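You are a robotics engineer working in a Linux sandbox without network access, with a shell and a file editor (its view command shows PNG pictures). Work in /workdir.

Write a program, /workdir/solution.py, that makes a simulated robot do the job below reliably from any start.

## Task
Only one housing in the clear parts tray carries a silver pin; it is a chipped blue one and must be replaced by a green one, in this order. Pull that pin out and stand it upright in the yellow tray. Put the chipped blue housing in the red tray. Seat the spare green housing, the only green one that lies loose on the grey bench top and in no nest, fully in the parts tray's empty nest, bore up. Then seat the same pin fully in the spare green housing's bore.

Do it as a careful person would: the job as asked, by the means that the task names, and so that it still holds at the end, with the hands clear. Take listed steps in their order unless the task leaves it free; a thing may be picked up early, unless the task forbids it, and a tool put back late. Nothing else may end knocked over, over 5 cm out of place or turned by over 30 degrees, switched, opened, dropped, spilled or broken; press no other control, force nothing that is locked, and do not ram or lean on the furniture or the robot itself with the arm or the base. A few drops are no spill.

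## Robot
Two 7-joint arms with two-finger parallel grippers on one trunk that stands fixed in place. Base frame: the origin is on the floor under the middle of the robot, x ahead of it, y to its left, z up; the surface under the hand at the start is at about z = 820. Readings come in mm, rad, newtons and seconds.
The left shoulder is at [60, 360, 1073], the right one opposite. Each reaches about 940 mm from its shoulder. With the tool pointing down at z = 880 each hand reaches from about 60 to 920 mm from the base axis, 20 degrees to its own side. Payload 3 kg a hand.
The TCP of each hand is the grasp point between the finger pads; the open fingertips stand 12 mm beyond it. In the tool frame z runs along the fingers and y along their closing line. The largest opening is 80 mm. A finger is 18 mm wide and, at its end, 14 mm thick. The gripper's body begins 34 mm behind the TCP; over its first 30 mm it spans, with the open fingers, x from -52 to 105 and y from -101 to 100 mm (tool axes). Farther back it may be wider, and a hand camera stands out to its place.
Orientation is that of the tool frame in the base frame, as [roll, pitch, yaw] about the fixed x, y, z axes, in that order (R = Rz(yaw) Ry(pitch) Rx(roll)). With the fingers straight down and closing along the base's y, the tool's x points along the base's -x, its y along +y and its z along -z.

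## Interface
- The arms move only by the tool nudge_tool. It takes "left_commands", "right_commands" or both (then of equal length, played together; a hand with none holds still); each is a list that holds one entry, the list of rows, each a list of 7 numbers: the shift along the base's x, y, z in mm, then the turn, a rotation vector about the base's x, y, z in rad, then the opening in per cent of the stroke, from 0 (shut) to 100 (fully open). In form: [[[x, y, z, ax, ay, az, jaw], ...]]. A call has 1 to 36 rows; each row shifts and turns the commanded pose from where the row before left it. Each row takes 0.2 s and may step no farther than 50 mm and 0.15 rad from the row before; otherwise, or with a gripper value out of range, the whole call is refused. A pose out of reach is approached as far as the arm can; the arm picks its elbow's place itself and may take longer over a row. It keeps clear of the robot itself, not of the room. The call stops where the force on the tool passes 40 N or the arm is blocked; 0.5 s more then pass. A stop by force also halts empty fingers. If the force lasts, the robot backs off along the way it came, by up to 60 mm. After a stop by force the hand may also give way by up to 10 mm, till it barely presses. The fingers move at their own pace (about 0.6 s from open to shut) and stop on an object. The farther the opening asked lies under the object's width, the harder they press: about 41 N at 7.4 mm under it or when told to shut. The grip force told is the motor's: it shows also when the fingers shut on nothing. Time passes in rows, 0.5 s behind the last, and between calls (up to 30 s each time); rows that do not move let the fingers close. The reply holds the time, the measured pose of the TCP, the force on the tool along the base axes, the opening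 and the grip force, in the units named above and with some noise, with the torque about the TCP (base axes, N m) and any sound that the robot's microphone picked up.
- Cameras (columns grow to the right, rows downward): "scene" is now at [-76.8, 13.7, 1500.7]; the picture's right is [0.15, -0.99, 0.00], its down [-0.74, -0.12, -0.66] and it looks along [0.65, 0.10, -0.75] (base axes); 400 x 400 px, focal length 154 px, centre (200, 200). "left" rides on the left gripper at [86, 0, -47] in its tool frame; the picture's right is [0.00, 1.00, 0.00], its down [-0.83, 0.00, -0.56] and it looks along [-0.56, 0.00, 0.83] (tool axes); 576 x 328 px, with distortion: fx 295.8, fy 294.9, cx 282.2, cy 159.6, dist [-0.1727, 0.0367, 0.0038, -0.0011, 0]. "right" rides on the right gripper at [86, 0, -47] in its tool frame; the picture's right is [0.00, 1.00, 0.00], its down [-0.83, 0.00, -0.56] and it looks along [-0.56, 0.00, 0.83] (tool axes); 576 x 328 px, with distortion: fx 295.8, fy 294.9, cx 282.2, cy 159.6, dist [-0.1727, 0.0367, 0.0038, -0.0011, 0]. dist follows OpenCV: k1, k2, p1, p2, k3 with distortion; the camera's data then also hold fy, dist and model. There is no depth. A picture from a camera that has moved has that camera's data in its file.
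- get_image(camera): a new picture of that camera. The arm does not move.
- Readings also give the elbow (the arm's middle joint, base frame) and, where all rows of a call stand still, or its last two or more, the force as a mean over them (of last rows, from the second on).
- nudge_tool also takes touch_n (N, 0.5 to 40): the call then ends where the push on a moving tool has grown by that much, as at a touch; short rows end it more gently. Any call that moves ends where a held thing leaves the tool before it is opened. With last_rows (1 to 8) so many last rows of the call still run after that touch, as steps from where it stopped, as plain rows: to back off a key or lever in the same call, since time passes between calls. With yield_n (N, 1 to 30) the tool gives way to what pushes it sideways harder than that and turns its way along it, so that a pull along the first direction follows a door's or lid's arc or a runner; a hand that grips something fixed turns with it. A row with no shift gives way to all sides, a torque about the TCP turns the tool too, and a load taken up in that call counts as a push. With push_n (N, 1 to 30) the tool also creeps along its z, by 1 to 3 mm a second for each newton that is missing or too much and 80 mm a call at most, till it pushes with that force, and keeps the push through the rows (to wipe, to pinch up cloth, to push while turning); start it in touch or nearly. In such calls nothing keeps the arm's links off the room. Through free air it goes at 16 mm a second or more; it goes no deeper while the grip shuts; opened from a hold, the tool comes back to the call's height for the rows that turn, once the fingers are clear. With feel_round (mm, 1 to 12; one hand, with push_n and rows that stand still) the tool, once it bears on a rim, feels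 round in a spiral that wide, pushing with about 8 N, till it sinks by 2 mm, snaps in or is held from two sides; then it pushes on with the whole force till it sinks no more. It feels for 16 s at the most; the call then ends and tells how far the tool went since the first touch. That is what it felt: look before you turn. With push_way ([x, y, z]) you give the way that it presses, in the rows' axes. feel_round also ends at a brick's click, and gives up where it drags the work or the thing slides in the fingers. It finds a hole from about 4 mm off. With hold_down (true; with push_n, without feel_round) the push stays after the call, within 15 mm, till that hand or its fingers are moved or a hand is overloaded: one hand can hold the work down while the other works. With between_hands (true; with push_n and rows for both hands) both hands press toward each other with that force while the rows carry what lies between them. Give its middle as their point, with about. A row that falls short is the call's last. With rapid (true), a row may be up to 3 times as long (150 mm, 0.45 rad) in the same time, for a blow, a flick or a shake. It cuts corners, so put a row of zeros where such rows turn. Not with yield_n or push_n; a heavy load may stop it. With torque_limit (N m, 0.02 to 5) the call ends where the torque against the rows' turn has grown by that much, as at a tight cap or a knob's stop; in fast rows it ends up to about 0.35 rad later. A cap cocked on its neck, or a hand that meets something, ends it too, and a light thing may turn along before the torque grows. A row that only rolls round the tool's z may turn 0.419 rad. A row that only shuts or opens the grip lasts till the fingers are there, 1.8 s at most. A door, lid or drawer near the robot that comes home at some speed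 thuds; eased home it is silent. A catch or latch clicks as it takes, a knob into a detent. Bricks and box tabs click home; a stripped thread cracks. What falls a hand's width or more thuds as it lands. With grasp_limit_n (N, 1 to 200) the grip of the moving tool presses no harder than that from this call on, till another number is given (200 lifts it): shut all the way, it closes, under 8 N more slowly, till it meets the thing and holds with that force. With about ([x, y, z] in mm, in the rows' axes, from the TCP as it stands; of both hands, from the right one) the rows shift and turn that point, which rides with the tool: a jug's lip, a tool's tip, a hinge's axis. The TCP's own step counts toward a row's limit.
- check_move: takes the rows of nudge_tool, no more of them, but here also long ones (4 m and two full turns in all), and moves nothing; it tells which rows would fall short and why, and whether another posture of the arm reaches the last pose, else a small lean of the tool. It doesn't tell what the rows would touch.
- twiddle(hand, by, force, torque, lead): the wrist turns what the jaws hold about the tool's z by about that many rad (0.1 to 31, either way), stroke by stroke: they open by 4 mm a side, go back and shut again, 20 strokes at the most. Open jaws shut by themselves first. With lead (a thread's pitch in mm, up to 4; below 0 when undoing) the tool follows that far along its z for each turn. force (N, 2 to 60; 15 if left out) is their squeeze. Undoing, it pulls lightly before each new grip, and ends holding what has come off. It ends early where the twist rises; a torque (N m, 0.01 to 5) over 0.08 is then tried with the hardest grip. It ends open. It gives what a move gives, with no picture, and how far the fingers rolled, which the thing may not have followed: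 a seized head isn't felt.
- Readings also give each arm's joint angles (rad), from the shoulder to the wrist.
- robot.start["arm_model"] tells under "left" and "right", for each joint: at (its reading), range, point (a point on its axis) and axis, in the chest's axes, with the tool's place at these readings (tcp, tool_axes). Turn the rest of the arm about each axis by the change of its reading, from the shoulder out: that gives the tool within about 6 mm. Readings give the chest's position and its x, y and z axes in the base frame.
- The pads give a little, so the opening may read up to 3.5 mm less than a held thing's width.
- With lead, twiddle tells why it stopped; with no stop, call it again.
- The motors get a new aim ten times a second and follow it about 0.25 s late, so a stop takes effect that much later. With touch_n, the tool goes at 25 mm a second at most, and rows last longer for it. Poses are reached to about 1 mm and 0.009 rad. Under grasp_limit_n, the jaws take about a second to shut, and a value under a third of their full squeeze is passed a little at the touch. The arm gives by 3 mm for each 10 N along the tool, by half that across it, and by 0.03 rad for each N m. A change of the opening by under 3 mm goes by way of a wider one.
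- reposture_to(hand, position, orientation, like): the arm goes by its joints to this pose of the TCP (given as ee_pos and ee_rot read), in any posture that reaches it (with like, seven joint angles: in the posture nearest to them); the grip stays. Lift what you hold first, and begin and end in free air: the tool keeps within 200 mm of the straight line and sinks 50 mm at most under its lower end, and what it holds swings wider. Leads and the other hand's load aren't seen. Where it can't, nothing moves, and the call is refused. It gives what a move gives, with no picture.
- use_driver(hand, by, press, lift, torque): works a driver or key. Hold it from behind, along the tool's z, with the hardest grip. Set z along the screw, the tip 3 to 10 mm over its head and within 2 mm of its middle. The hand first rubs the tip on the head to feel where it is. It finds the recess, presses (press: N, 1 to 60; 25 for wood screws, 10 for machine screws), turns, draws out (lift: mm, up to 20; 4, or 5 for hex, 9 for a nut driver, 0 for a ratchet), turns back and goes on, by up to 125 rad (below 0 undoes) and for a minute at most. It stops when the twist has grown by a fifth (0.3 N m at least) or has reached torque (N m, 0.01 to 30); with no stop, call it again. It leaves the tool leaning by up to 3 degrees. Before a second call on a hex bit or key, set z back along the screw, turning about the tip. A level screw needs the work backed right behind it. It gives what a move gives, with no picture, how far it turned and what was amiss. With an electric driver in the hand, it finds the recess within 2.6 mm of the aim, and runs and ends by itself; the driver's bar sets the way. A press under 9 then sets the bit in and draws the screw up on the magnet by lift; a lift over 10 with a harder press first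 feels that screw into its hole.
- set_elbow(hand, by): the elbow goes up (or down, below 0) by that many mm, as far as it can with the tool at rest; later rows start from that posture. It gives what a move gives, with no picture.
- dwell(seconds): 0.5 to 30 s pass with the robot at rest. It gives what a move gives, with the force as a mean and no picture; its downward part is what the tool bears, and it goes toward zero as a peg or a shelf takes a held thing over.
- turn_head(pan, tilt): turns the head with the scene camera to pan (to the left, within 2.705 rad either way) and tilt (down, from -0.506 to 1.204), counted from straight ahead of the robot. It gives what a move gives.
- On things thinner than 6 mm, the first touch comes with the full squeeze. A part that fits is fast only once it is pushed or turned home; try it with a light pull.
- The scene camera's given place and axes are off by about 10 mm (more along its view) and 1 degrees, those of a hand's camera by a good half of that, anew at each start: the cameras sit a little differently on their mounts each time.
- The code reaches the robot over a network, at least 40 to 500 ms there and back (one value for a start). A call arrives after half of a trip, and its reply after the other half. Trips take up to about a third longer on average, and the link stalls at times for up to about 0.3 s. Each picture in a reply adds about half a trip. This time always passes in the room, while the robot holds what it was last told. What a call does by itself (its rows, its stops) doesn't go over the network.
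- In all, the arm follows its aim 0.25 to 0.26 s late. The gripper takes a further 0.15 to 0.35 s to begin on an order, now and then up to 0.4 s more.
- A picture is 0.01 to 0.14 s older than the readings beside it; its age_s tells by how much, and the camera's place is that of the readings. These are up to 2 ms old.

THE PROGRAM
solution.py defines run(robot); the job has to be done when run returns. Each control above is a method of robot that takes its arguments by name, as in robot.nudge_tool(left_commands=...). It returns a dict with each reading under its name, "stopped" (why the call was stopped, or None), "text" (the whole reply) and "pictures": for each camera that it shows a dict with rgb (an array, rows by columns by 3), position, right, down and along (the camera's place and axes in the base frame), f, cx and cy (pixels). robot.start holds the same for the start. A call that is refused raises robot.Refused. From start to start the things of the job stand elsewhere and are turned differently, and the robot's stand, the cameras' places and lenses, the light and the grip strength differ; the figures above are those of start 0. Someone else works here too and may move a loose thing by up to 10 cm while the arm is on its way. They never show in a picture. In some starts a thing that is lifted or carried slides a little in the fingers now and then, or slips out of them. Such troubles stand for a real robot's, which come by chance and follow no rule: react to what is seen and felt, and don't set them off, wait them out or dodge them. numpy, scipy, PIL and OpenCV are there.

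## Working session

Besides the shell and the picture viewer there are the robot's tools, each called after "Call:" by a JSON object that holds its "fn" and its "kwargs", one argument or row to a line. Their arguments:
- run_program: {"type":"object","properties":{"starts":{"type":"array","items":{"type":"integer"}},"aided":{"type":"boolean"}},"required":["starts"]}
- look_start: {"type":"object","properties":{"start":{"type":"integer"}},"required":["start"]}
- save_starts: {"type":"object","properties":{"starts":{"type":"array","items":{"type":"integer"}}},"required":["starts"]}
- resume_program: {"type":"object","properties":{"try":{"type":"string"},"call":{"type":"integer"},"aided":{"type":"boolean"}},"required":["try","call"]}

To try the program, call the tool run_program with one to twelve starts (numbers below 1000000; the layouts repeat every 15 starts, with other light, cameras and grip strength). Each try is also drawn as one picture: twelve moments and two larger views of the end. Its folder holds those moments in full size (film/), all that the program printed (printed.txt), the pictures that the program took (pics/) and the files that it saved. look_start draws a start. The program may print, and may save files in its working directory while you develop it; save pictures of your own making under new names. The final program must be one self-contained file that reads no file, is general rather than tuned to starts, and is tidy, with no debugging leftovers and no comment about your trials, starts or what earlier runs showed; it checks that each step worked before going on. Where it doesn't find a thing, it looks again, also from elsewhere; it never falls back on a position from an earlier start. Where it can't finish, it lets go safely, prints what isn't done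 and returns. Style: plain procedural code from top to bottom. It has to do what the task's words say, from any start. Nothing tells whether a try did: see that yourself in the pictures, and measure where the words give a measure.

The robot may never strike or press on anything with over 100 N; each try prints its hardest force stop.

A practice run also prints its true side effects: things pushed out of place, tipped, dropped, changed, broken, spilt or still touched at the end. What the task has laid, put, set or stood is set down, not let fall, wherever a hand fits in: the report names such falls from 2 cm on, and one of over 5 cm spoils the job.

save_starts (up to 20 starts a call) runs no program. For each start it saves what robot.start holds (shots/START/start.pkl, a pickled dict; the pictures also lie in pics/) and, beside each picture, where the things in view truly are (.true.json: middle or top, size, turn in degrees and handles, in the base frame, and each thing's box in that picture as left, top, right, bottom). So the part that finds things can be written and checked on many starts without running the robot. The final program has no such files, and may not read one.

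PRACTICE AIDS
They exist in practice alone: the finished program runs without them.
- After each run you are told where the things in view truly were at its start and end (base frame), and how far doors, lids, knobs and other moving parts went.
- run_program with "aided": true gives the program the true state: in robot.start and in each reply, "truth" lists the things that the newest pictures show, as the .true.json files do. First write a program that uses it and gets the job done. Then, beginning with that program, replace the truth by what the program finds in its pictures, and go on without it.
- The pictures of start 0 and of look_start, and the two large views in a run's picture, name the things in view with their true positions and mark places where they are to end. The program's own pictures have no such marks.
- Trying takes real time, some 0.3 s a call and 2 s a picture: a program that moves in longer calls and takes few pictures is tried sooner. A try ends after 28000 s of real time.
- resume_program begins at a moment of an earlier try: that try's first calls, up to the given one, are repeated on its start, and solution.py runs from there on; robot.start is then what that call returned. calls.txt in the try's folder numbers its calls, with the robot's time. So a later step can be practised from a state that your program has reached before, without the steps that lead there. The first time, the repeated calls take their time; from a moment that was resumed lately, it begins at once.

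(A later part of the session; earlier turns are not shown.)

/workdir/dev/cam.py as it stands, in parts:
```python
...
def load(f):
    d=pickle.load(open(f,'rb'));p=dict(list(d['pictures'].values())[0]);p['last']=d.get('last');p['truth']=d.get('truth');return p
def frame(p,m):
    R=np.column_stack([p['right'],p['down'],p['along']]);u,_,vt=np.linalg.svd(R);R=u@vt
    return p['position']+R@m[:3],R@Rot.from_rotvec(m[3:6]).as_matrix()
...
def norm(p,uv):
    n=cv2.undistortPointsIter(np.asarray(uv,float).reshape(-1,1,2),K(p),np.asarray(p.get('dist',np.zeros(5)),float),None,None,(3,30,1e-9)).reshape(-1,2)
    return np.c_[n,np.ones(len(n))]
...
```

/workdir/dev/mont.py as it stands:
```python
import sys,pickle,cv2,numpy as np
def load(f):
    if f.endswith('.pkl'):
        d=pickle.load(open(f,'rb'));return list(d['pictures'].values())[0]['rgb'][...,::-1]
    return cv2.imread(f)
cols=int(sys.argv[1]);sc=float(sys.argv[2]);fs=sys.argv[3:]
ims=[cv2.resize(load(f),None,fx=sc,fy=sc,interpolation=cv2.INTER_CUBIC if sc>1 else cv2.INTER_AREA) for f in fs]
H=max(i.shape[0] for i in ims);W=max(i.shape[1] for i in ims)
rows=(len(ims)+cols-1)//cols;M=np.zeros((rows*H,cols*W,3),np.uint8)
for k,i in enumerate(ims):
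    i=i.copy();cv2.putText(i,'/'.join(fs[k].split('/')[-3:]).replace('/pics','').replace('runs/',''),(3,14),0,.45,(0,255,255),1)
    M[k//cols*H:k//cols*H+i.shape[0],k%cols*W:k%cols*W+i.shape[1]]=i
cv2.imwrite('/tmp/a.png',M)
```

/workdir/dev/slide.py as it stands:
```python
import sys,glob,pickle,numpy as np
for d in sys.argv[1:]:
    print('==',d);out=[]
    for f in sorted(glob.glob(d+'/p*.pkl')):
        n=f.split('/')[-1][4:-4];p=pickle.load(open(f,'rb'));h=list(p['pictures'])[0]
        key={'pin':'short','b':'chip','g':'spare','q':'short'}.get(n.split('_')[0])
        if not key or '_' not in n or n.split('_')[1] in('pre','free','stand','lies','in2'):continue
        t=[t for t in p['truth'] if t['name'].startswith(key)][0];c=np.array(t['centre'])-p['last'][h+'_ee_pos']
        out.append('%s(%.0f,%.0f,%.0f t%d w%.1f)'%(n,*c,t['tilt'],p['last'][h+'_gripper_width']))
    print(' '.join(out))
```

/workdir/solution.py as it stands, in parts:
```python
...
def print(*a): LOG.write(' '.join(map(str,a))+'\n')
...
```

Call:
{"fn": "run_program", "kwargs": {
  "starts": [0,3,5,9,10,11],
  "aided": true
}}

```text
start 0: the program crashed; ended at 92 s after 77 calls; force stops 0; side effects: none; picture: runs/005_start0/film.png
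truly, at the start (base frame, mm): short aluminium pin middle [871.0, 129.0, 911.0], turned -90.0 degrees; hold tray top [453.0, 167.0, 823.0], turned -88.0 degrees; chipped bearing housing middle [871.0, 129.0, 898.0], turned -90.0 degrees; reject tray middle [590.0, -135.0, 837.0], turned -90.0 degrees; spare bearing housing middle [277.0, 145.0, 830.0], turned -66.0 degrees; middle left green nest top [871.0, 129.0, 887.0], turned -90.0 degrees; bore top [277.0, 145.0, 820.0], turned -46.0 degrees; inspect button middle [555.0, 262.0, 880.0], slid to -0.0 (shut 0.0, open 4.0); recipe dial middle [555.0, 317.0, 880.0], turned to -45.0 degrees (shut -45.0, open 45.0); beacon switch middle [555.0, 372.0, 880.0], turned to 90.0 degrees (shut 0.0, open 90.0); bearing housing middle [772.0, -136.0, 898.0], turned -91.0 degrees; camera switch middle [555.0, 425.0, 880.0], turned to 90.0 degrees (shut 0.0, open 90.0); bearing housing middle [772.0, -218.0, 898.0], turned -90.0 degrees; aluminium pin middle [637.0, -249.0, 853.0], turned -90.0 degrees; aluminium pin middle [533.0, -249.0, 853.0], turned -90.0 degrees; bearing housing middle [772.0, -31.0, 897.0], turned -90.0 degrees
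truly, at the end (base frame, mm): short aluminium pin middle [871.0, 129.0, 911.0], turned -91.0 degrees; hold tray top [453.0, 167.0, 823.0], turned -88.0 degrees; chipped bearing housing middle [871.0, 129.0, 898.0], turned -90.0 degrees; reject tray middle [590.0, -135.0, 837.0], turned -90.0 degrees; spare bearing housing middle [277.0, 145.0, 830.0], turned -66.0 degrees; middle left green nest top [871.0, 129.0, 887.0], turned -90.0 degrees; bore top [277.0, 145.0, 820.0], turned -46.0 degrees; bearing housing middle [871.0, 49.0, 897.0], turned -90.0 degrees; bearing housing middle [772.0, 129.0, 897.0], turned -91.0 degrees; bearing housing middle [972.0, 129.0, 897.0], turned -89.0 degrees; bearing housing middle [772.0, 48.0, 897.0], turned -90.0 degrees; bearing housing middle [972.0, 49.0, 897.0], turned -90.0 degrees; bearing housing middle [871.0, -32.0, 897.0], turned -90.0 degrees; bearing housing middle [772.0, -31.0, 897.0], turned -90.0 degrees; bearing housing middle [972.0, -31.0, 897.0], turned -90.0 degrees; camera data plug middle [540.0, -483.0, 877.0], turned 90.0 degrees
truly, parts that move: inspect button slides from 0 (shut) to 4 (open) mm: -0 at the start, -0 to -0 on the way, -0 at the end; recipe dial turns from -45 (shut) to 45 (open) degrees: -45 at the start, -45 to -45 on the way, -45 at the end; beacon switch turns from 0 (shut) to 90 (open) degrees: 90 at the start, 90 to 90 on the way, 90 at the end; camera switch turns from 0 (shut) to 90 (open) degrees: 90 at the start, 90 to 90 on the way, 90 at the end
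Traceback (most recent call last):
  File "solution.py", line 113, in run
    go(robot,h,c+d-Z*25,A+near(nyaw-yaw,0),step=15,tail=2);snap(robot,h,'g_low')
    ~~^^^^^^^^^^^^^^^^^^^^^^^^^^^^^^^^^^^^^^^^^^^^^^^^^^^^
  File "solution.py", line 32, in go
    r=send(robot,h,rows,'go',**kw)
  File "solution.py", line 20, in send
    r=robot.nudge_tool(**{h+'_commands':[rows]},**kw);S['r']=r
Refused: the rows must be a list of 1 to 36 entries

start 3: the program crashed; ended at 104 s after 77 calls; force stops 1, the hardest at 40 N; side effects: none; picture: runs/005_start3/film.png
truly, at the start (base frame, mm): short aluminium pin middle [871.0, -71.0, 911.0], turned -90.0 degrees; hold tray top [400.0, 3.0, 822.0], turned -164.0 degrees; chipped bearing housing middle [871.0, -71.0, 898.0], turned -90.0 degrees; reject tray middle [590.0, -335.0, 837.0], turned -90.0 degrees; spare bearing housing middle [350.0, -228.0, 830.0], turned -118.0 degrees; middle left green nest top [871.0, -71.0, 887.0], turned -90.0 degrees; bore top [350.0, -228.0, 820.0], turned -98.0 degrees; aluminium pin middle [533.0, -449.0, 853.0], turned -90.0 degrees; aluminium pin middle [585.0, -501.0, 853.0], turned -90.0 degrees; aluminium pin middle [637.0, -449.0, 853.0], turned -90.0 degrees; pin block middle [585.0, -475.0, 832.0], turned 0.0 degrees; laptop power plug middle [540.0, -597.0, 865.0], turned 90.0 degrees; bearing housing middle [772.0, -418.0, 898.0], turned -90.0 degrees; bearing housing middle [772.0, -498.0, 898.0], turned -90.0 degrees; bearing housing middle [772.0, -336.0, 898.0], turned -91.0 degrees; camera data plug middle [540.0, -683.0, 877.0], turned 90.0 degrees
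truly, at the end (base frame, mm): short aluminium pin middle [827.0, 91.0, 893.0], turned -100.0 degrees; hold tray top [400.0, 3.0, 822.0], turned -164.0 degrees; chipped bearing housing middle [586.0, -331.0, 835.0], turned -150.0 degrees; reject tray middle [590.0, -335.0, 837.0], turned -90.0 degrees; spare bearing housing middle [350.0, -228.0, 830.0], turned -118.0 degrees; middle left green nest top [871.0, -71.0, 887.0], turned -90.0 degrees; bore top [350.0, -228.0, 820.0], turned -98.0 degrees; bearing housing middle [772.0, -71.0, 897.0], turned -91.0 degrees; bearing housing middle [772.0, -151.0, 897.0], turned -90.0 degrees; bearing housing middle [871.0, -151.0, 897.0], turned -90.0 degrees; bearing housing middle [972.0, -71.0, 897.0], turned -89.0 degrees; bearing housing middle [772.0, -231.0, 897.0], turned -90.0 degrees; bearing housing middle [972.0, -151.0, 897.0], turned -90.0 degrees; bearing housing middle [871.0, -231.0, 897.0], turned -90.0 degrees; bearing housing middle [906.0, 174.0, 891.0], turned -85.0 degrees; bearing housing middle [972.0, -231.0, 897.0], turned -90.0 degrees
truly, parts that move: recipe dial turns from -45 (shut) to 45 (open) degrees: -45 at the start, -45 to -45 on the way, -45 at the end; beacon switch turns from 0 (shut) to 90 (open) degrees: 90 at the start, 90 to 90 on the way, 90 at the end; camera switch turns from 0 (shut) to 90 (open) degrees: 90 at the start, 90 to 90 on the way, 90 at the end; inspect button slides from 0 (shut) to 4 (open) mm: -0 at the start, -0 to -0 on the way, -0 at the end
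Traceback (most recent call last):
  File "solution.py", line 113, in run
    go(robot,h,c+d-Z*25,A+near(nyaw-yaw,0),step=15,tail=2);snap(robot,h,'g_low')
    ~~^^^^^^^^^^^^^^^^^^^^^^^^^^^^^^^^^^^^^^^^^^^^^^^^^^^^
  File "solution.py", line 32, in go
    r=send(robot,h,rows,'go',**kw)
  File "solution.py", line 20, in send
    r=robot.nudge_tool(**{h+'_commands':[rows]},**kw);S['r']=r
Refused: the rows must be a list of 1 to 36 entries

start 5: the program ran to its end; ended at 133 s after 107 calls; force stops 0; side effects: none; picture: runs/005_start5/film.png
truly, at the start (base frame, mm): short aluminium pin middle [871.0, 129.0, 911.0], turned -90.0 degrees; hold tray top [395.0, 208.0, 822.0], turned -44.0 degrees; chipped bearing housing middle [871.0, 129.0, 898.0], turned -90.0 degrees; reject tray middle [590.0, -135.0, 837.0], turned -90.0 degrees; spare bearing housing middle [438.0, -27.0, 830.0], turned 84.0 degrees; middle left green nest top [871.0, 129.0, 887.0], turned -90.0 degrees; bore top [438.0, -27.0, 820.0], turned 104.0 degrees; inspect button middle [555.0, 262.0, 880.0], slid to -0.0 (shut 0.0, open 4.0); recipe dial middle [555.0, 317.0, 880.0], turned to -45.0 degrees (shut -45.0, open 45.0); beacon switch middle [555.0, 372.0, 880.0], turned to 90.0 degrees (shut 0.0, open 90.0); camera switch middle [555.0, 425.0, 880.0], turned to 90.0 degrees (shut 0.0, open 90.0); hold tray middle [395.0, 208.0, 837.0], turned -44.0 degrees; bearing housing middle [772.0, 129.0, 897.0], turned -91.0 degrees; bearing housing middle [772.0, -218.0, 898.0], turned -90.0 degrees; aluminium pin middle [637.0, -249.0, 853.0], turned -90.0 degrees; bearing housing middle [772.0, -298.0, 898.0], turned -90.0 degrees
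truly, at the end (base frame, mm): short aluminium pin middle [864.0, 131.0, 907.0], turned -109.0 degrees; hold tray top [392.0, 214.0, 822.0], turned -44.0 degrees; chipped bearing housing middle [845.0, 131.0, 913.0], turned -90.0 degrees; reject tray middle [590.0, -135.0, 837.0], turned -90.0 degrees; spare bearing housing middle [442.0, -25.0, 830.0], turned 80.0 degrees; middle left green nest top [871.0, 129.0, 887.0], turned -90.0 degrees; bore top [442.0, -25.0, 820.0], turned 100.0 degrees; pass tray middle [590.0, 5.0, 837.0], turned -90.0 degrees; hold tray middle [392.0, 214.0, 837.0], turned -44.0 degrees; inspect button middle [555.0, 262.0, 880.0], slid to -0.0 (shut 0.0, open 4.0); camera data plug middle [540.0, -483.0, 877.0], turned 90.0 degrees; laptop power plug middle [540.0, -397.0, 865.0], turned 90.0 degrees; recipe dial middle [555.0, 317.0, 880.0], turned to -45.0 degrees (shut -45.0, open 45.0); bearing housing middle [772.0, 48.0, 897.0], turned -90.0 degrees; aluminium pin middle [533.0, -249.0, 853.0], turned -90.0 degrees; bearing housing middle [772.0, -31.0, 897.0], turned -90.0 degrees
truly, parts that move: inspect button slides from 0 (shut) to 4 (open) mm: -0 at the start, -0 to -0 on the way, -0 at the end; recipe dial turns from -45 (shut) to 45 (open) degrees: -45 at the start, -45 to -45 on the way, -45 at the end; beacon switch turns from 0 (shut) to 90 (open) degrees: 90 at the start, 90 to 90 on the way, 90 at the end; camera switch turns from 0 (shut) to 90 (open) degrees: 90 at the start, 90 to 90 on the way, 90 at the end

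start 9: the program crashed; ended at 88 s after 77 calls; force stops 0; side effects: none; picture: runs/005_start9/film.png
truly, at the start (base frame, mm): short aluminium pin middle [871.0, 29.0, 911.0], turned -90.0 degrees; hold tray top [590.0, 45.0, 822.0], turned -90.0 degrees; chipped bearing housing middle [871.0, 29.0, 898.0], turned -90.0 degrees; reject tray middle [590.0, -235.0, 837.0], turned -90.0 degrees; spare bearing housing middle [246.0, 97.0, 830.0], turned 19.0 degrees; middle left green nest top [871.0, 29.0, 887.0], turned -90.0 degrees; bore top [246.0, 97.0, 820.0], turned 39.0 degrees; camera switch middle [555.0, 325.0, 880.0], turned to 90.0 degrees (shut 0.0, open 90.0); beacon switch middle [555.0, 272.0, 880.0], turned to 90.0 degrees (shut 0.0, open 90.0); recipe dial middle [555.0, 217.0, 880.0], turned to -45.0 degrees (shut -45.0, open 45.0); inspect button middle [555.0, 162.0, 880.0], slid to -0.0 (shut 0.0, open 4.0); aluminium pin middle [533.0, -349.0, 853.0], turned -90.0 degrees; aluminium pin middle [637.0, -349.0, 853.0], turned -90.0 degrees; aluminium pin middle [585.0, -401.0, 853.0], turned -90.0 degrees; bearing housing middle [772.0, -236.0, 898.0], turned -91.0 degrees; pin block middle [585.0, -375.0, 832.0], turned 0.0 degrees
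truly, at the end (base frame, mm): short aluminium pin middle [871.0, 29.0, 911.0], turned -90.0 degrees; hold tray top [589.0, 48.0, 822.0], turned -88.0 degrees; chipped bearing housing middle [871.0, 29.0, 898.0], turned -90.0 degrees; reject tray middle [578.0, -219.0, 837.0], turned -81.0 degrees; spare bearing housing middle [246.0, 97.0, 830.0], turned 19.0 degrees; middle left green nest top [871.0, 29.0, 887.0], turned -90.0 degrees; bore top [246.0, 97.0, 820.0], turned 39.0 degrees; bearing housing middle [772.0, 29.0, 897.0], turned -91.0 degrees; bearing housing middle [772.0, -52.0, 897.0], turned -90.0 degrees; bearing housing middle [871.0, -51.0, 897.0], turned -90.0 degrees; bearing housing middle [772.0, -131.0, 897.0], turned -90.0 degrees; bearing housing middle [972.0, -51.0, 897.0], turned -90.0 degrees; bearing housing middle [871.0, -132.0, 897.0], turned -90.0 degrees; bearing housing middle [906.0, 274.0, 891.0], turned -85.0 degrees; hold tray middle [589.0, 48.0, 837.0], turned -88.0 degrees; bearing housing middle [972.0, -131.0, 897.0], turned -90.0 degrees
truly, parts that move: camera switch turns from 0 (shut) to 90 (open) degrees: 90 at the start, 90 to 90 on the way, 90 at the end; beacon switch turns from 0 (shut) to 90 (open) degrees: 90 at the start, 90 to 90 on the way, 90 at the end; recipe dial turns from -45 (shut) to 45 (open) degrees: -45 at the start, -45 to -45 on the way, -45 at the end; inspect button slides from 0 (shut) to 4 (open) mm: -0 at the start, -0 to -0 on the way, -0 at the end
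Traceback (most recent call last):
  File "solution.py", line 113, in run
    go(robot,h,c+d-Z*25,A+near(nyaw-yaw,0),step=15,tail=2);snap(robot,h,'g_low')
    ~~^^^^^^^^^^^^^^^^^^^^^^^^^^^^^^^^^^^^^^^^^^^^^^^^^^^^
  File "solution.py", line 32, in go
    r=send(robot,h,rows,'go',**kw)
  File "solution.py", line 20, in send
    r=robot.nudge_tool(**{h+'_commands':[rows]},**kw);S['r']=r
Refused: the rows must be a list of 1 to 36 entries

start 10: the program crashed; ended at 113 s after 77 calls; force stops 0; side effects: none; picture: runs/005_start10/film.png
truly, at the start (base frame, mm): short aluminium pin middle [871.0, 129.0, 911.0], turned -90.0 degrees; hold tray top [590.0, 145.0, 822.0], turned -90.0 degrees; chipped bearing housing middle [871.0, 129.0, 898.0], turned -90.0 degrees; reject tray middle [590.0, -135.0, 837.0], turned -90.0 degrees; spare bearing housing middle [280.0, 219.0, 830.0], turned 127.0 degrees; middle left green nest top [871.0, 129.0, 887.0], turned -90.0 degrees; bore top [280.0, 219.0, 820.0], turned 147.0 degrees; camera switch middle [555.0, 425.0, 880.0], turned to 90.0 degrees (shut 0.0, open 90.0); beacon switch middle [555.0, 372.0, 880.0], turned to 90.0 degrees (shut 0.0, open 90.0); recipe dial middle [555.0, 317.0, 880.0], turned to -45.0 degrees (shut -45.0, open 45.0); inspect button middle [555.0, 262.0, 880.0], slid to -0.0 (shut 0.0, open 4.0); bearing housing middle [772.0, -136.0, 898.0], turned -91.0 degrees; bearing housing middle [772.0, -31.0, 897.0], turned -90.0 degrees; bearing housing middle [772.0, -218.0, 898.0], turned -90.0 degrees; bearing housing middle [772.0, 48.0, 897.0], turned -90.0 degrees; aluminium pin middle [637.0, -249.0, 853.0], turned -90.0 degrees
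truly, at the end (base frame, mm): short aluminium pin middle [872.0, 130.0, 911.0], turned -92.0 degrees; hold tray top [590.0, 145.0, 822.0], turned -90.0 degrees; chipped bearing housing middle [872.0, 130.0, 898.0], turned -90.0 degrees; reject tray middle [590.0, -135.0, 837.0], turned -90.0 degrees; spare bearing housing middle [280.0, 219.0, 830.0], turned 127.0 degrees; middle left green nest top [871.0, 129.0, 887.0], turned -90.0 degrees; bore top [280.0, 219.0, 820.0], turned 147.0 degrees; bearing housing middle [972.0, 129.0, 897.0], turned -89.0 degrees; bearing housing middle [871.0, 49.0, 897.0], turned -90.0 degrees; bearing housing middle [972.0, 49.0, 897.0], turned -90.0 degrees; bearing housing middle [772.0, 129.0, 897.0], turned -91.0 degrees; bearing housing middle [871.0, -32.0, 897.0], turned -90.0 degrees; bearing housing middle [772.0, 48.0, 897.0], turned -90.0 degrees; bearing housing middle [972.0, -31.0, 897.0], turned -90.0 degrees; bearing housing middle [772.0, -31.0, 897.0], turned -90.0 degrees; bearing housing middle [871.0, -136.0, 898.0], turned -90.0 degrees
truly, parts that move: camera switch turns from 0 (shut) to 90 (open) degrees: 90 at the start, 90 to 90 on the way, 90 at the end; beacon switch turns from 0 (shut) to 90 (open) degrees: 90 at the start, 90 to 90 on the way, 90 at the end; recipe dial turns from -45 (shut) to 45 (open) degrees: -45 at the start, -45 to -45 on the way, -45 at the end; inspect button slides from 0 (shut) to 4 (open) mm: -0 at the start, -0 to -0 on the way, -0 at the end
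Traceback (most recent call last):
  File "solution.py", line 113, in run
    go(robot,h,c+d-Z*25,A+near(nyaw-yaw,0),step=15,tail=2);snap(robot,h,'g_low')
    ~~^^^^^^^^^^^^^^^^^^^^^^^^^^^^^^^^^^^^^^^^^^^^^^^^^^^^
  File "solution.py", line 32, in go
    r=send(robot,h,rows,'go',**kw)
  File "solution.py", line 20, in send
    r=robot.nudge_tool(**{h+'_commands':[rows]},**kw);S['r']=r
Refused: the rows must be a list of 1 to 36 entries

start 11: the program ran to its end; ended at 109 s after 107 calls; force stops 0; side effects: none; picture: runs/005_start11/film.png
truly, at the start (base frame, mm): short aluminium pin middle [871.0, 179.0, 911.0], turned -90.0 degrees; hold tray top [590.0, 195.0, 822.0], turned -90.0 degrees; chipped bearing housing middle [871.0, 179.0, 898.0], turned -90.0 degrees; reject tray middle [590.0, -85.0, 837.0], turned -90.0 degrees; spare bearing housing middle [339.0, -149.0, 830.0], turned 53.0 degrees; middle left green nest top [871.0, 179.0, 887.0], turned -90.0 degrees; bore top [339.0, -149.0, 820.0], turned 73.0 degrees; inspect button middle [555.0, 312.0, 880.0], slid to -0.0 (shut 0.0, open 4.0); recipe dial middle [555.0, 367.0, 880.0], turned to -45.0 degrees (shut -45.0, open 45.0); beacon switch middle [555.0, 422.0, 880.0], turned to 90.0 degrees (shut 0.0, open 90.0); aluminium pin middle [637.0, -199.0, 853.0], turned -90.0 degrees; aluminium pin middle [585.0, -251.0, 853.0], turned -90.0 degrees; aluminium pin middle [533.0, -199.0, 853.0], turned -90.0 degrees; bearing housing middle [772.0, -168.0, 898.0], turned -90.0 degrees; bearing housing middle [772.0, -248.0, 898.0], turned -90.0 degrees; camera switch middle [555.0, 475.0, 880.0], turned to 90.0 degrees (shut 0.0, open 90.0)
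truly, at the end (base frame, mm): short aluminium pin middle [871.0, 178.0, 911.0], turned -91.0 degrees; hold tray top [590.0, 195.0, 822.0], turned -90.0 degrees; chipped bearing housing middle [590.0, -85.0, 835.0], turned -117.0 degrees; reject tray middle [590.0, -85.0, 837.0], turned -90.0 degrees; spare bearing housing middle [871.0, 178.0, 897.0], turned 90.0 degrees; middle left green nest top [871.0, 179.0, 887.0], turned -90.0 degrees; bore top [871.0, 178.0, 887.0], turned 110.0 degrees; bearing housing middle [772.0, 179.0, 897.0], turned -91.0 degrees; bearing housing middle [871.0, 99.0, 897.0], turned -90.0 degrees; bearing housing middle [772.0, 98.0, 897.0], turned -90.0 degrees; bearing housing middle [972.0, 179.0, 897.0], turned -89.0 degrees; bearing housing middle [972.0, 99.0, 897.0], turned -90.0 degrees; bearing housing middle [871.0, 18.0, 897.0], turned -90.0 degrees; bearing housing middle [772.0, 19.0, 897.0], turned -90.0 degrees; bearing housing middle [972.0, 19.0, 897.0], turned -90.0 degrees; bearing housing middle [906.0, 424.0, 891.0], turned -85.0 degrees
truly, parts that move: inspect button slides from 0 (shut) to 4 (open) mm: -0 at the start, -0 to -0 on the way, -0 at the end; recipe dial turns from -45 (shut) to 45 (open) degrees: -45 at the start, -45 to -45 on the way, -45 at the end; beacon switch turns from 0 (shut) to 90 (open) degrees: 90 at the start, 90 to 90 on the way, 90 at the end; camera switch turns from 0 (shut) to 90 (open) degrees: 90 at the start, 90 to 90 on the way, 90 at the end
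```

```bash
cd /workdir/runs; for s in 0 5; do echo == $s; grep -v snap 005_start$s/log.txt | head -16 | cut -c1-260 | sed 's/F \[[^]]*\]//'; done; echo; python3 ../dev/slide.py 005_start3 005_start11; echo; grep -v snap 005_start11/log.txt | tail -6 | cut -c1-400
```

```text
== 0
3.4 go r [ 400. -480. 1150.] err [ 0.6  0.1 -0.1] [0. 0. 0.]  q [-0.01 -0.65 -0.27  2.46 -0.17  1.32 -0.18]  w 79.9 0.0 []
6.8 go l [ 560.   69. 1120.] err [-0.2 -0.4  0. ] [ 1.  1. -3.]  q [ 0.35  0.14  0.3   1.77 -0.37  1.39 -1.1 ]  w 80.2 0.0 []
9.2 go l [ 727.7  -24.3 1073.3] err [-23.3  12.6   6.5] [-31.   6.   2.]  q [ 0.64  1.06  0.14  0.42 -0.66  1.87 -1.25]  w 80.2 0.0 []
12.0 go l [ 755.    27.3 1077.9] err [-23.7  12.4   6.6] [-20.  28.   1.]  q [ 0.21  0.59  0.4   1.26 -0.44  1.23 -1.97]  w 80.2 0.0 []
14.5 go l [ 632.6   11.3 1045. ] err [-24.   12.2   6.1] [-2. 32. -4.]  q [ 0.33  0.14  0.28  2.13 -1.47  0.55 -1.27]  w 80.2 0.1 []
16.8 go l [ 713.    32.1 1105.9] err [-23.7  12.8   6.5] [11. 31. -4.]  q [-0.04  0.26  0.54  1.83 -0.23  0.6  -2.98]  w 80.2 0.0 []
19.1 go l [837.3 138.6 997. ] err [-22.9  12.8   6.7] [ 8. 34.  1.]  q [-0.04  0.63  0.38  1.54 -0.36  0.58 -2.94]  w 80.2 0.1 []
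20.8 go l [871. 129. 965.] err [-23.8  12.3   5.9] [10. 33.  2.]  q [ 0.01  0.79  0.35  1.35 -0.39  0.6  -2.94]  w 52.0 0.1 []
22.2 go l [871. 129. 965.] err [-23.9  12.4   6.1] [ 8. 32.  1.]  q [ 0.01  0.79  0.35  1.35 -0.39  0.6  -2.94]  w 52.0 0.0 []
23.5 go l [872. 129. 965.] err [-23.8  11.4   6. ] [10. 33.  2.]  q [ 0.01  0.79  0.35  1.34 -0.39  0.61 -2.94]  w 52.0 0.0 []
24.9 go l [871. 129. 929.] err [-24.2  12.3   6. ] [ 9. 33.  2.]  q [ 0.02  0.84  0.34  1.36 -0.41  0.55 -2.92]  w 52.0 0.0 []
27.0 grip l [871. 129. 929.] err [-24.2  12.2   6.1] [ 9. 33.  2.]  q [ 0.02  0.84  0.34  1.36 -0.41  0.55 -2.92]  w 0.1 30.6 []
28.9 go l [871. 129. 975.] err [-24.2  12.5   6.2] [ 9. 33.  2.]  q [-0.    0.77  0.36  1.35 -0.39  0.62 -2.94]  w 0.1 30.1 []
30.9 go l [700. 147. 975.] err [-22.8  12.8   5.4] [-7. 31.  1.]  q [ 0.12  0.27  0.2   2.1  -0.56  0.4  -2.29]  w 0.1 30.3 []
33.5 go l [453. 167. 930.] err [-23.8  13.3   5.8] [-16.  28.   1.]  q [ 0.25 -0.24  0.23  2.79 -0.83  0.41 -1.5 ]  w 0.1 30.2 []
34.9 go l [453. 167. 875.] err [-23.6  11.8   6.8] [-16.  28.   1.]  q [ 0.15 -0.04  0.28  2.73 -1.19  0.35 -1.17]  w 0.1 30.4 []
== 5
2.5 go r [ 400. -480. 1150.] err [1.6 0.8 0.9] [ 2. -2.  0.]  q [-0.07 -0.64 -0.21  2.46 -0.13  1.32 -0.21]  w 80.0 0.1 []
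6.0 go l [ 560.   69. 1120.] err [0.5 0.6 0.7] [ 0.  1. -3.]  q [ 0.38  0.14  0.27  1.77 -0.37  1.38 -1.11]  w 80.3 0.0 []
8.1 go l [ 727.7  -24.3 1073.3] err [-22.9  12.9   8. ] [-29.   7.  -2.]  q [ 0.64  1.06  0.13  0.44 -0.65  1.86 -1.25]  w 80.3 0.1 []
10.9 go l [ 755.    27.3 1077.9] err [-22.9  14.7   5.3] [-16.  28.  -2.]  q [ 0.21  0.59  0.39  1.27 -0.44  1.23 -1.98]  w 80.3 0.1 []
13.3 go l [ 632.6   11.3 1045. ] err [-24.4  13.9   6.3] [-0. 33. -1.]  q [ 0.33  0.13  0.27  2.13 -1.47  0.55 -1.28]  w 80.3 0.1 []
15.5 go l [ 713.    32.1 1105.9] err [-23.1  13.9   5. ] [12. 27. -1.]  q [-0.07  0.27  0.58  1.84 -0.26  0.6  -2.97]  w 80.3 0.0 []
17.8 go l [837.3 138.6 997. ] err [-23.5  13.3   5.4] [10. 31. -1.]  q [-0.07  0.63  0.41  1.54 -0.39  0.58 -2.92]  w 80.3 0.1 []
19.4 go l [871. 129. 965.] err [-24.3  13.4   6.4] [10. 31. -1.]  q [-0.01  0.79  0.38  1.36 -0.41  0.61 -2.93]  w 52.2 0.1 []
20.8 go l [871. 129. 965.] err [-24.4  13.4   6.2] [10. 31. -1.]  q [-0.01  0.79  0.38  1.36 -0.41  0.61 -2.93]  w 52.2 0.1 []
22.1 go l [872. 129. 965.] err [-24.4  13.5   6.1] [10. 31. -1.]  q [-0.01  0.79  0.38  1.35 -0.41  0.61 -2.93]  w 52.2 0.1 []
23.5 go l [871. 129. 929.] err [-23.3  13.7   6.2] [12. 31.  0.]  q [-0.    0.84  0.36  1.36 -0.44  0.55 -2.92]  w 52.2 0.1 []
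25.5 grip l [871. 129. 929.] err [-23.3  13.8   6.3] [12. 31.  0.]  q [-0.    0.84  0.36  1.36 -0.44  0.55 -2.92]  w 0.0 29.2 []
27.4 go l [871. 129. 975.] err [-23.6  14.4   6.5] [11. 33. -1.]  q [-0.02  0.78  0.39  1.35 -0.41  0.62 -2.94]  w 0.0 29.0 []
29.4 go l [700. 188. 975.] err [-23.1  14.6   5.3] [-5. 25.  4.]  q [ 0.    0.24  0.24  2.15 -0.55  0.35 -2.37]  w 0.0 29.7 []
32.1 go l [395. 208. 930.] err [-21.7  14.4   4.3] [-17.  32.  -2.]  q [ 0.21 -0.48  0.28  3.02 -0.66  0.38 -1.63]  w 0.0 29.2 []
33.5 go l [395. 208. 875.] err [-22.3  13.5   6.4] [-17.  32.  -2.]  q [-0.14 -0.27  0.55  2.96 -1.09  0.22 -1.24]  w 0.0 29.7 []

== 005_start3
pin_held(-0,0,-18 t0 w24.3) pin_up(-0,-0,-17 t0 w24.3) pin_mid(61,2,-80 t90 w0.2) pin_over(62,2,-80 t90 w0.2) pin_low(359,20,16 t90 w0.2) pin_down(360,22,34 t90 w0.2) b_held(-3,-1,-12 t0 w36.0) b_up(-2,-2,-13 t0 w36.0) b_mid(-1,2,-13 t0 w36.0) b_over(-2,2,-12 t0 w36.0) b_down(-2,1,-12 t0 w36.0) g_held(12,-15,-134 t0 w0.0) g_up(10,-15,-153 t0 w0.0) g_mid(-285,-222,-250 t0 w0.0) g_over(-456,-184,-245 t0 w0.0)
== 005_start11
pin_held(4,-1,-18 t0 w24.0) pin_up(4,-1,-19 t0 w24.0) pin_mid(4,1,-18 t0 w24.0) pin_over(4,2,-18 t0 w24.0) pin_low(4,2,-18 t0 w24.0) pin_down(3,3,-18 t0 w24.0) b_held(1,-0,-10 t0 w35.3) b_up(1,-1,-11 t1 w35.3) b_mid(1,-1,-12 t1 w35.3) b_over(2,-1,-13 t1 w35.3) b_down(1,-1,-12 t1 w35.3) g_held(0,-2,-11 t0 w39.3) g_up(1,-1,-10 t0 w39.3) g_mid(2,0,-10 t0 w39.3) g_over(2,-1,-18 t2 w39.0) g_low(2,-1,-18 t2 w39.0) g_down(2,0,-18 t1 w39.0) g_in(2,-0,-53 t0 w56.0) q_held(-0,0,-16 t0 w24.1) q_up(-0,-0,-15 t0 w24.1) q_over(-1,0,-16 t0 w24.1) q_low(-0,0,-16 t0 w24.1) q_down(0,-0,-16 t0 w24.1) q_in(1,-1,-60 t0 w48.2)

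99.8 go l [871. 179. 972.] err [ 0.6  0.9 -1.8] [-0.  5. -2.]  q [-0.16  0.88  0.54  1.27 -0.61  0.64 -2.84] F [0.2, -0.4, 0.1] w 24.1 44.4 []
101.3 go l [872. 178. 955.] err [-0.5  0.7 -0.4] [-0.  5. -2.]  q [-0.15  0.9   0.53  1.27 -0.62  0.61 -2.83] F [0.9, -0.8, -0.4] w 24.1 44.0 []
104.5 go l [872. 178. 922.] err [-0.4  0.3  4.9] [-1.  4. -3.] stopped in row 11 (left hand): the force on the tool changed by as muc q [-0.14  0.94  0.51  1.27 -0.64  0.57 -2.81] F [0.6, -0.3, 0.2] w 24.1 44.1 []
106.2 grip l [871.6 178.3 926.9] err [0.  0.1 0. ] [-0.  6. -3.]  q [-0.14  0.94  0.51  1.27 -0.64  0.57 -2.81] F [0.2, -0.1, -0.1] w 48.2 0.2 []
107.5 go l [871. 179. 972.] err [-1.4  0.3 -0.7] [-0.  6. -3.]  q [-0.16  0.88  0.54  1.28 -0.61  0.64 -2.84] F [-0.2, 0.2, 0.3] w 48.2 0.0 []
109.0 go l [836.8 186.6 997. ] err [-0.6 -0.4 -0.9] [-1.  4. -3.]  q [-0.23  0.73  0.57  1.48 -0.6   0.59 -2.81] F [-0.3, 0.1, -0.1] w 79.9 0.1 []
```

```bash
cd /workdir/runs; sed -n '10,40p' 005_start3/log.txt | cut -c1-250 | sed "s/, ('chipp.*//" | tail -22; grep -A3 'snap 26' 005_start3/log.txt | cut -c1-200;  cd 005_start3;  python3 ../../dev/mont.py 3 0.9 p*pin_up.pkl p*pin_mid.pkl p*_b1.pkl
```

```text
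29.1 grip r [871. -71. 929.] err [ 0.3 -1.3 -0.4] [-45. 108.   1.]  q [ 0.35  1.06 -0.01  0.88  0.01  0.82 -3.15] F [0.3, -0.3, -0.2] w 24.3 43.4 ['stops so far: 1, the hardest at 40 N']
   snap 8 pin_held tcp [871.3 -72.3 928.6] [('short', [871.0, -72.0, 911.0], -90.0, 0)
31.4 go r [871. -71. 975.] err [ 0.1  0.1 -1.2] [-46. 109.  -0.]  q [ 0.35  1.02 -0.01  0.84 -0.    0.91 -3.14] F [-0.1, -0.6, -1.2] w 24.3 43.5 ['stops so far: 1, the hardest at 40 N']
   snap 9 pin_up tcp [871.1 -70.9 973.8] [('short', [871.0, -71.0, 957.0], -90.0, 0)
34.4 go r [700.  23. 975.] err [-0.4  1.5 -1.8] [ -2. 117.  -5.] stopped in row 5 (right hand): the held thing left the tool; the comma q [ 0.78  0.58 -0.25  1.62 -0.12  0.65 -2.45] F [0.6, 0.3, -0.2] w 0.2 33.5 ['stops so far: 1, the hardest at 40 N
   snap 10 pin_mid tcp [699.6  24.5 973.2] [('short', [761.0, 26.0, 893.0], 168.0, 90)
35.9 go r [400.   3. 930.] err [299.   20.9  43.2] [  1. 117.  43.] stopped in row 1 (right hand): the held thing left the tool; the comma q [ 0.77  0.58 -0.24  1.62 -0.13  0.65 -2.45] F [-0.7, 0.3, 0.6] w 0.2 33.2 ['stops so far: 1, the hardest at 4
   snap 11 pin_over tcp [699.   23.9 973.2] [('short', [761.0, 26.0, 893.0], 168.0, 90)
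41.1 go r [400.   3. 875.] err [1.9 3.3 1.8] [  1. 117.  43.]  q [ 1.25  0.18 -0.43  2.5  -0.73  0.3  -1.62] F [-0.6, 0.4, 0.5] w 0.2 33.6 ['stops so far: 1, the hardest at 40 N']
   snap 12 pin_low tcp [401.9   6.3 876.8] [('short', [761.0, 26.0, 893.0], 168.0, 90)
43.5 go r [400.   3. 858.] err [0.7 1.4 1. ] [  1. 117.  41.]  q [ 1.3   0.24 -0.49  2.5  -0.74  0.25 -1.59] F [0.1, 0.6, -0.7] w 0.2 33.6 ['stops so far: 1, the hardest at 40 N']
   snap 13 pin_down tcp [400.7   4.4 859. ] [('short', [761.0, 26.0, 893.0], 168.0, 90)
46.0 grip r [400.   3. 858.] err [0.4 1.  1.1] [  1. 117.  43.]  q [ 1.3   0.23 -0.49  2.5  -0.74  0.25 -1.59] F [0.6, -0.8, 0.3] w 48.4 0.0 ['stops so far: 1, the hardest at 40 N']
   snap 14 pin_free tcp [400.4   4.  859.1] [('short', [761.0, 26.0, 893.0], 168.0, 90)
48.0 go r [400.   3. 905.] err [-1.7  1.6  1.5] [  1. 117.  43.]  q [ 1.29  0.09 -0.46  2.52 -0.69  0.38 -1.67] F [0.5, 0.5, -0.2] w 48.4 0.2 ['stops so far: 1, the hardest at 40 N']
   snap 15 pin_stand tcp [398.3   4.6 906.5] [('short', [761.0, 26.0, 893.0], 168.0, 90)
50.9 go r [700.  23. 975.] err [-4.4  2.1  1.9] [ -0. 124.  40.]  q [ 0.8   0.56 -0.27  1.64 -0.08  0.64 -2.53] F [-0.6, 0.0, 0.4] w 48.4 0.1 ['stops so far: 1, the hardest at 40 N']
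53.1 go r [838.  -82.7 987. ] err [-0.3  2.1  2.8] [-47. 109.  43.]  q [ 0.39  0.81 -0.07  1.19  0.08  0.78 -3.23] F [0.3, 0.0, -0.3] w 80.0 0.1 ['stops so far: 1, the hardest at 40 N']
   snap 16 b1 tcp [837.7 -80.6 989.8] [('short', [827.0, 91.0, 893.0], -100.0, 90)
55.2 go r [872. -72. 945.] err [0.7 2.5 2.3] [-47. 109.  43.]  q [ 0.37  1.06 -0.06  0.84  0.07  0.87 -3.21] F [-0.7, 0.7, -0.1] w 59.9 0.1 ['stops so far: 1, the hardest at 40 N']
   snap 17 b2 tcp [872.7 -69.5 947.3] [('short', [827.0, 91.0, 893.0], -100.0, 90)
57.3 go r [872. -72. 909.] err [1.1 4.3 2.2] [-47. 109.  41.]  q [ 0.37  1.11 -0.05  0.84  0.07  0.82 -3.21] F [0.7, 0.0, -0.5] w 59.9 0.1 ['stops so far: 1, the hardest at 40 N']
   snap 26 e2 tcp [874.4 -71.2 944.6] [('short', [827.0, 91.0, 893.0], -100.0, 90), ('chipp', [586.0, -331.0, 835.0], -150.0, 0), ('spare', [350.0, -228.0, 830.0], -118.0, 0)]
83.6 go r [ 600.  -21. 1000.] err [-0.3 -3.3  2.2] [-43. 109.  41.]  q [ 0.81  0.2  -0.26  2.13 -0.04  0.45 -2.92] F [-0.2, -0.4, -0.4] w 80.0 0.1 ['stops so far: 1, the hardest at 40 N']
86.8 go r [ 320.3 -223.6  960. ] err [18.  10.2  5.3] [ 10. 116.  70.]  q [ 1.22 -0.96 -0.83  3.03 -1.22  0.95 -1.7 ] F [0.2, 0.3, 0.7] w 80.0 0.1 ['stops so far: 1, the hardest at 40 N']
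   snap 27 g1 tcp [ 338.3 -213.4  965.3] [('short', [827.0, 91.0, 893.0], -100.0, 90), ('chipp', [586.0, -331.0, 835.0], -150.0, 0), ('spare', [350.0, -228.0, 830.0], -118.0, 0)]
```

View /tmp/a.png

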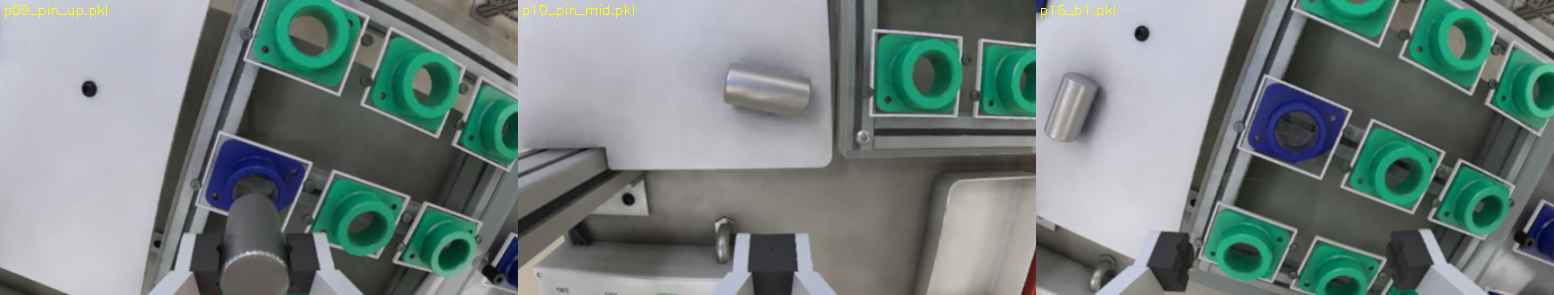

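```bash
cd /workdir/dev; sed -n '2,9p' ../runs/005_start3/log.txt | grep -v snap | cut -c1-230; cat > t2.py <<'E'
from cam import *
import glob,sys,time,itertools
sift=cv2.SIFT_create(contrastThreshold=.015,enable_precise_upscale=True)
def feats(p):
    g=cv2.cvtColor(p['rgb'],cv2.COLOR_RGB2GRAY);m=np.full(g.shape,255,np.uint8);m[225:]=0;m[225:,200:365]=255
    k,d=sift.detectAndCompute(g,m);return norm(p,[x.pt for x in k]),d
def calib(P,verbose=False):
    F=[feats(p) for p in P];pairs=[]
    for i,j in itertools.combinations(range(len(P)),2):
        ms=cv2.BFMatcher().knnMatch(F[i][1],F[j][1],k=2)
        g=np.array([(a.queryIdx,a.trainIdx) for a,b in ms if a.distance<.8*b.distance])
        if len(g)>5:pairs.append((i,j,F[i][0][g[:,0]],F[j][0][g[:,1]]))
    def res(m):
        out=[]
        for i,j,a,b in pairs:
            C1,R1=frame(P[i],m);C2,R2=frame(P[j],m);t=C2-C1;d1=a@R1.T;d2=b@R2.T
            l1=np.cross(t,d2)@R1;l2=np.cross(t,d1)@R2
            out.append(296*(l1*a).sum(1)/np.sqrt((l1[:,:2]**2).sum(1)+(l2[:,:2]**2).sum(1)))
        return np.concatenate(out)
    m=np.zeros(6);sc=np.array([4,4,4,.008,.008,.008])
    for s in (6,3,1.5,.7,.4):
        r=least_squares(lambda m:np.r_[res(m),.3*m/sc],m,loss='cauchy',f_scale=s,x_scale=sc);m=r.x
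    e=res(m);cov=np.linalg.inv(r.jac.T@r.jac)*.4**2
    return m,(np.abs(e)<1).sum(),len(e),np.median(np.abs(e[np.abs(e)<2])),np.sqrt(np.diag(cov))
if __name__=='__main__':
  for d in ['004_start2']+['005_start%d'%s for s in(0,5,9,10,11)]:
    for names in (['c0','c1','c2','c3'],['c0','c1','c2','c3','n1','n2'],['pin_mid','pin_over','b_mid','b_over','b1','b2','b_lies','q1','pin_stand','g_mid']):
        try:P=[load(glob.glob(f'../runs/{d}/p??_{n}.pkl')[0]) for n in names]
        except IndexError: continue
        t=time.time();m,n,N,med,sd=calib(P)
        print(d,len(names),m[:3],m[3:]*1000,n,N,'%.2f'%med,sd[:3],sd[3:]*1000,'%.1fs'%(time.time()-t))
E
python3 t2.py
```

```text
4.9 go r [ 560.  -11. 1120.] err [ 0.9 -0.2 -0.2] [-4.  0.  6.]  q [ 0.37  0.26  0.39  1.62 -0.42  1.44 -1.07] F [0.9, 0.2, -0.8] w 79.9 0.1 []
6.6 go r [ 724.9   81.4 1073.3] err [-71.4 -45.3  26.4] [115.  44.  -3.] stopped in row 4 (right hand): the force on the tool passed its limit  q [ 0.53  0.71  0.32  0.99 -0.63  1.68 -1.11] F [0.8, -1.1, 0.3] w 79.9 0.0 ['stops so
11.1 go r [ 755.5   31.7 1077.9] err [-2.7 -0.6 -2.1] [ 51. 105.   1.]  q [ 0.62  1.04 -0.25  0.46  0.1   1.56 -2.2 ] F [0.4, -0.5, 0.1] w 79.9 0.1 ['stops so far: 1, the hardest at 40 N']
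14.2 go r [ 632.3   39.7 1045. ] err [ 0.6  0.9 -1.1] [ -3. 119.  -7.]  q [ 1.18  0.34 -0.6   1.95 -0.98  0.38 -1.62] F [0.2, -0.1, -1.1] w 79.9 0.0 ['stops so far: 1, the hardest at 40 N']
16.9 go r [ 713.9   24.2 1105.9] err [0.5 2.8 0.5] [-62. 103.  -3.]  q [ 0.54  0.44  0.    1.5  -0.02  0.8  -3.11] F [0.9, 0.3, -0.1] w 79.9 0.0 ['stops so far: 1, the hardest at 40 N']
004_start2 4 [-8.37  7.15 -1.89] [ 4.4  37.6  23.38] 195 561 0.64 [0.2  0.05 0.57] [0.49 0.65 1.48] 1.8s
004_start2 6 [-7.37  6.19 -7.94] [-3.82 22.04 -9.39] 256 1256 0.48 [0.19 0.05 0.53] [0.49 0.51 1.15] 3.0s
004_start2 10 [   5.48  -75.82 -362.94] [-10.38 -30.26   5.04] 202 1997 0.56 [ 0.72  3.4  22.76] [0.98 0.56 1.82] 20.6s
005_start0 4 [-7.28 -1.06  8.08] [ 5.47 13.65 -4.  ] 157 626 0.46 [0.2  0.12 2.23] [0.7  0.76 1.74] 1.7s
005_start0 6 [  2.1    4.13 -16.  ] [ 18.83 -11.44 -14.55] 171 1225 0.54 [0.09 0.2  2.56] [0.35 0.53 1.19] 3.7s
005_start5 4 [-0.37  0.46 11.35] [  2.16  -8.91 -14.78] 210 762 0.35 [0.05 0.13 1.41] [0.39 0.4  1.48] 1.5s
005_start5 6 [2.71 2.71 6.89] [  9.47 -18.63 -13.01] 248 1392 0.38 [0.09 0.18 2.55] [0.33 0.35 1.15] 4.4s
005_start5 10 [  -7.59 -104.38   -0.01] [-6.01 19.4  -3.7 ] 85 1663 0.79 [0.85 1.49 5.32] [1.32 1.15 1.23] 10.6s
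005_start9 4 [-0.89 -1.67 -3.52] [-6.45 -7.81  5.65] 247 754 0.45 [0.32 0.34 2.52] [0.71 0.89 1.3 ] 1.3s
005_start9 6 [-0.92 -1.6  -4.26] [-6.39 -7.75  6.06] 301 1300 0.48 [0.26 0.28 1.65] [0.58 0.73 0.88] 2.0s
005_start10 4 [ 0.43 -0.16  3.53] [ 15.31  15.07 -16.01] 150 741 0.51 [0.12 0.24 3.  ] [0.57 0.63 1.66] 2.4s
005_start10 6 [ 0.38 -0.27  4.88] [ 15.04  15.32 -16.16] 185 1368 0.58 [0.11 0.22 2.58] [0.49 0.54 1.09] 3.5s
005_start11 4 [-8.87  2.5   8.52] [ 7.45 14.7   1.5 ] 177 738 0.40 [0.22 0.16 2.6 ] [0.7  0.77 1.58] 1.4s
005_start11 6 [-3.32  3.12  2.22] [ 10.47  -4.78 -21.84] 206 1434 0.50 [0.05 0.12 1.64] [0.4  0.5  1.42] 3.3s
005_start11 10 [  -3.98 -188.79  211.7 ] [ -7.06 -28.09   6.78] 219 2302 0.57 [ 0.81  2.58 22.46] [1.15 0.48 1.57] 12.0s
```

```bash
cd /workdir/dev; python3 - <<'E'
from cam import *
import glob
ims=[]
for d,n in (('004_start2','n1'),('005_start0','c2'),('005_start3','n1'),('005_start11','q1')):
    p=load(glob.glob(f'../runs/{d}/p??_{n}.pkl')[0]);im=p['rgb'][215:]
    ims.append(np.hstack([im[:,70:200],im[:,365:495]]))
cv2.imwrite('/tmp/a.png',cv2.resize(np.vstack([np.hstack(ims[:2]),np.hstack(ims[2:])])[...,::-1],None,fx=3.2,fy=3.2,interpolation=cv2.INTER_CUBIC))
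E
```

```text
(no output)
```

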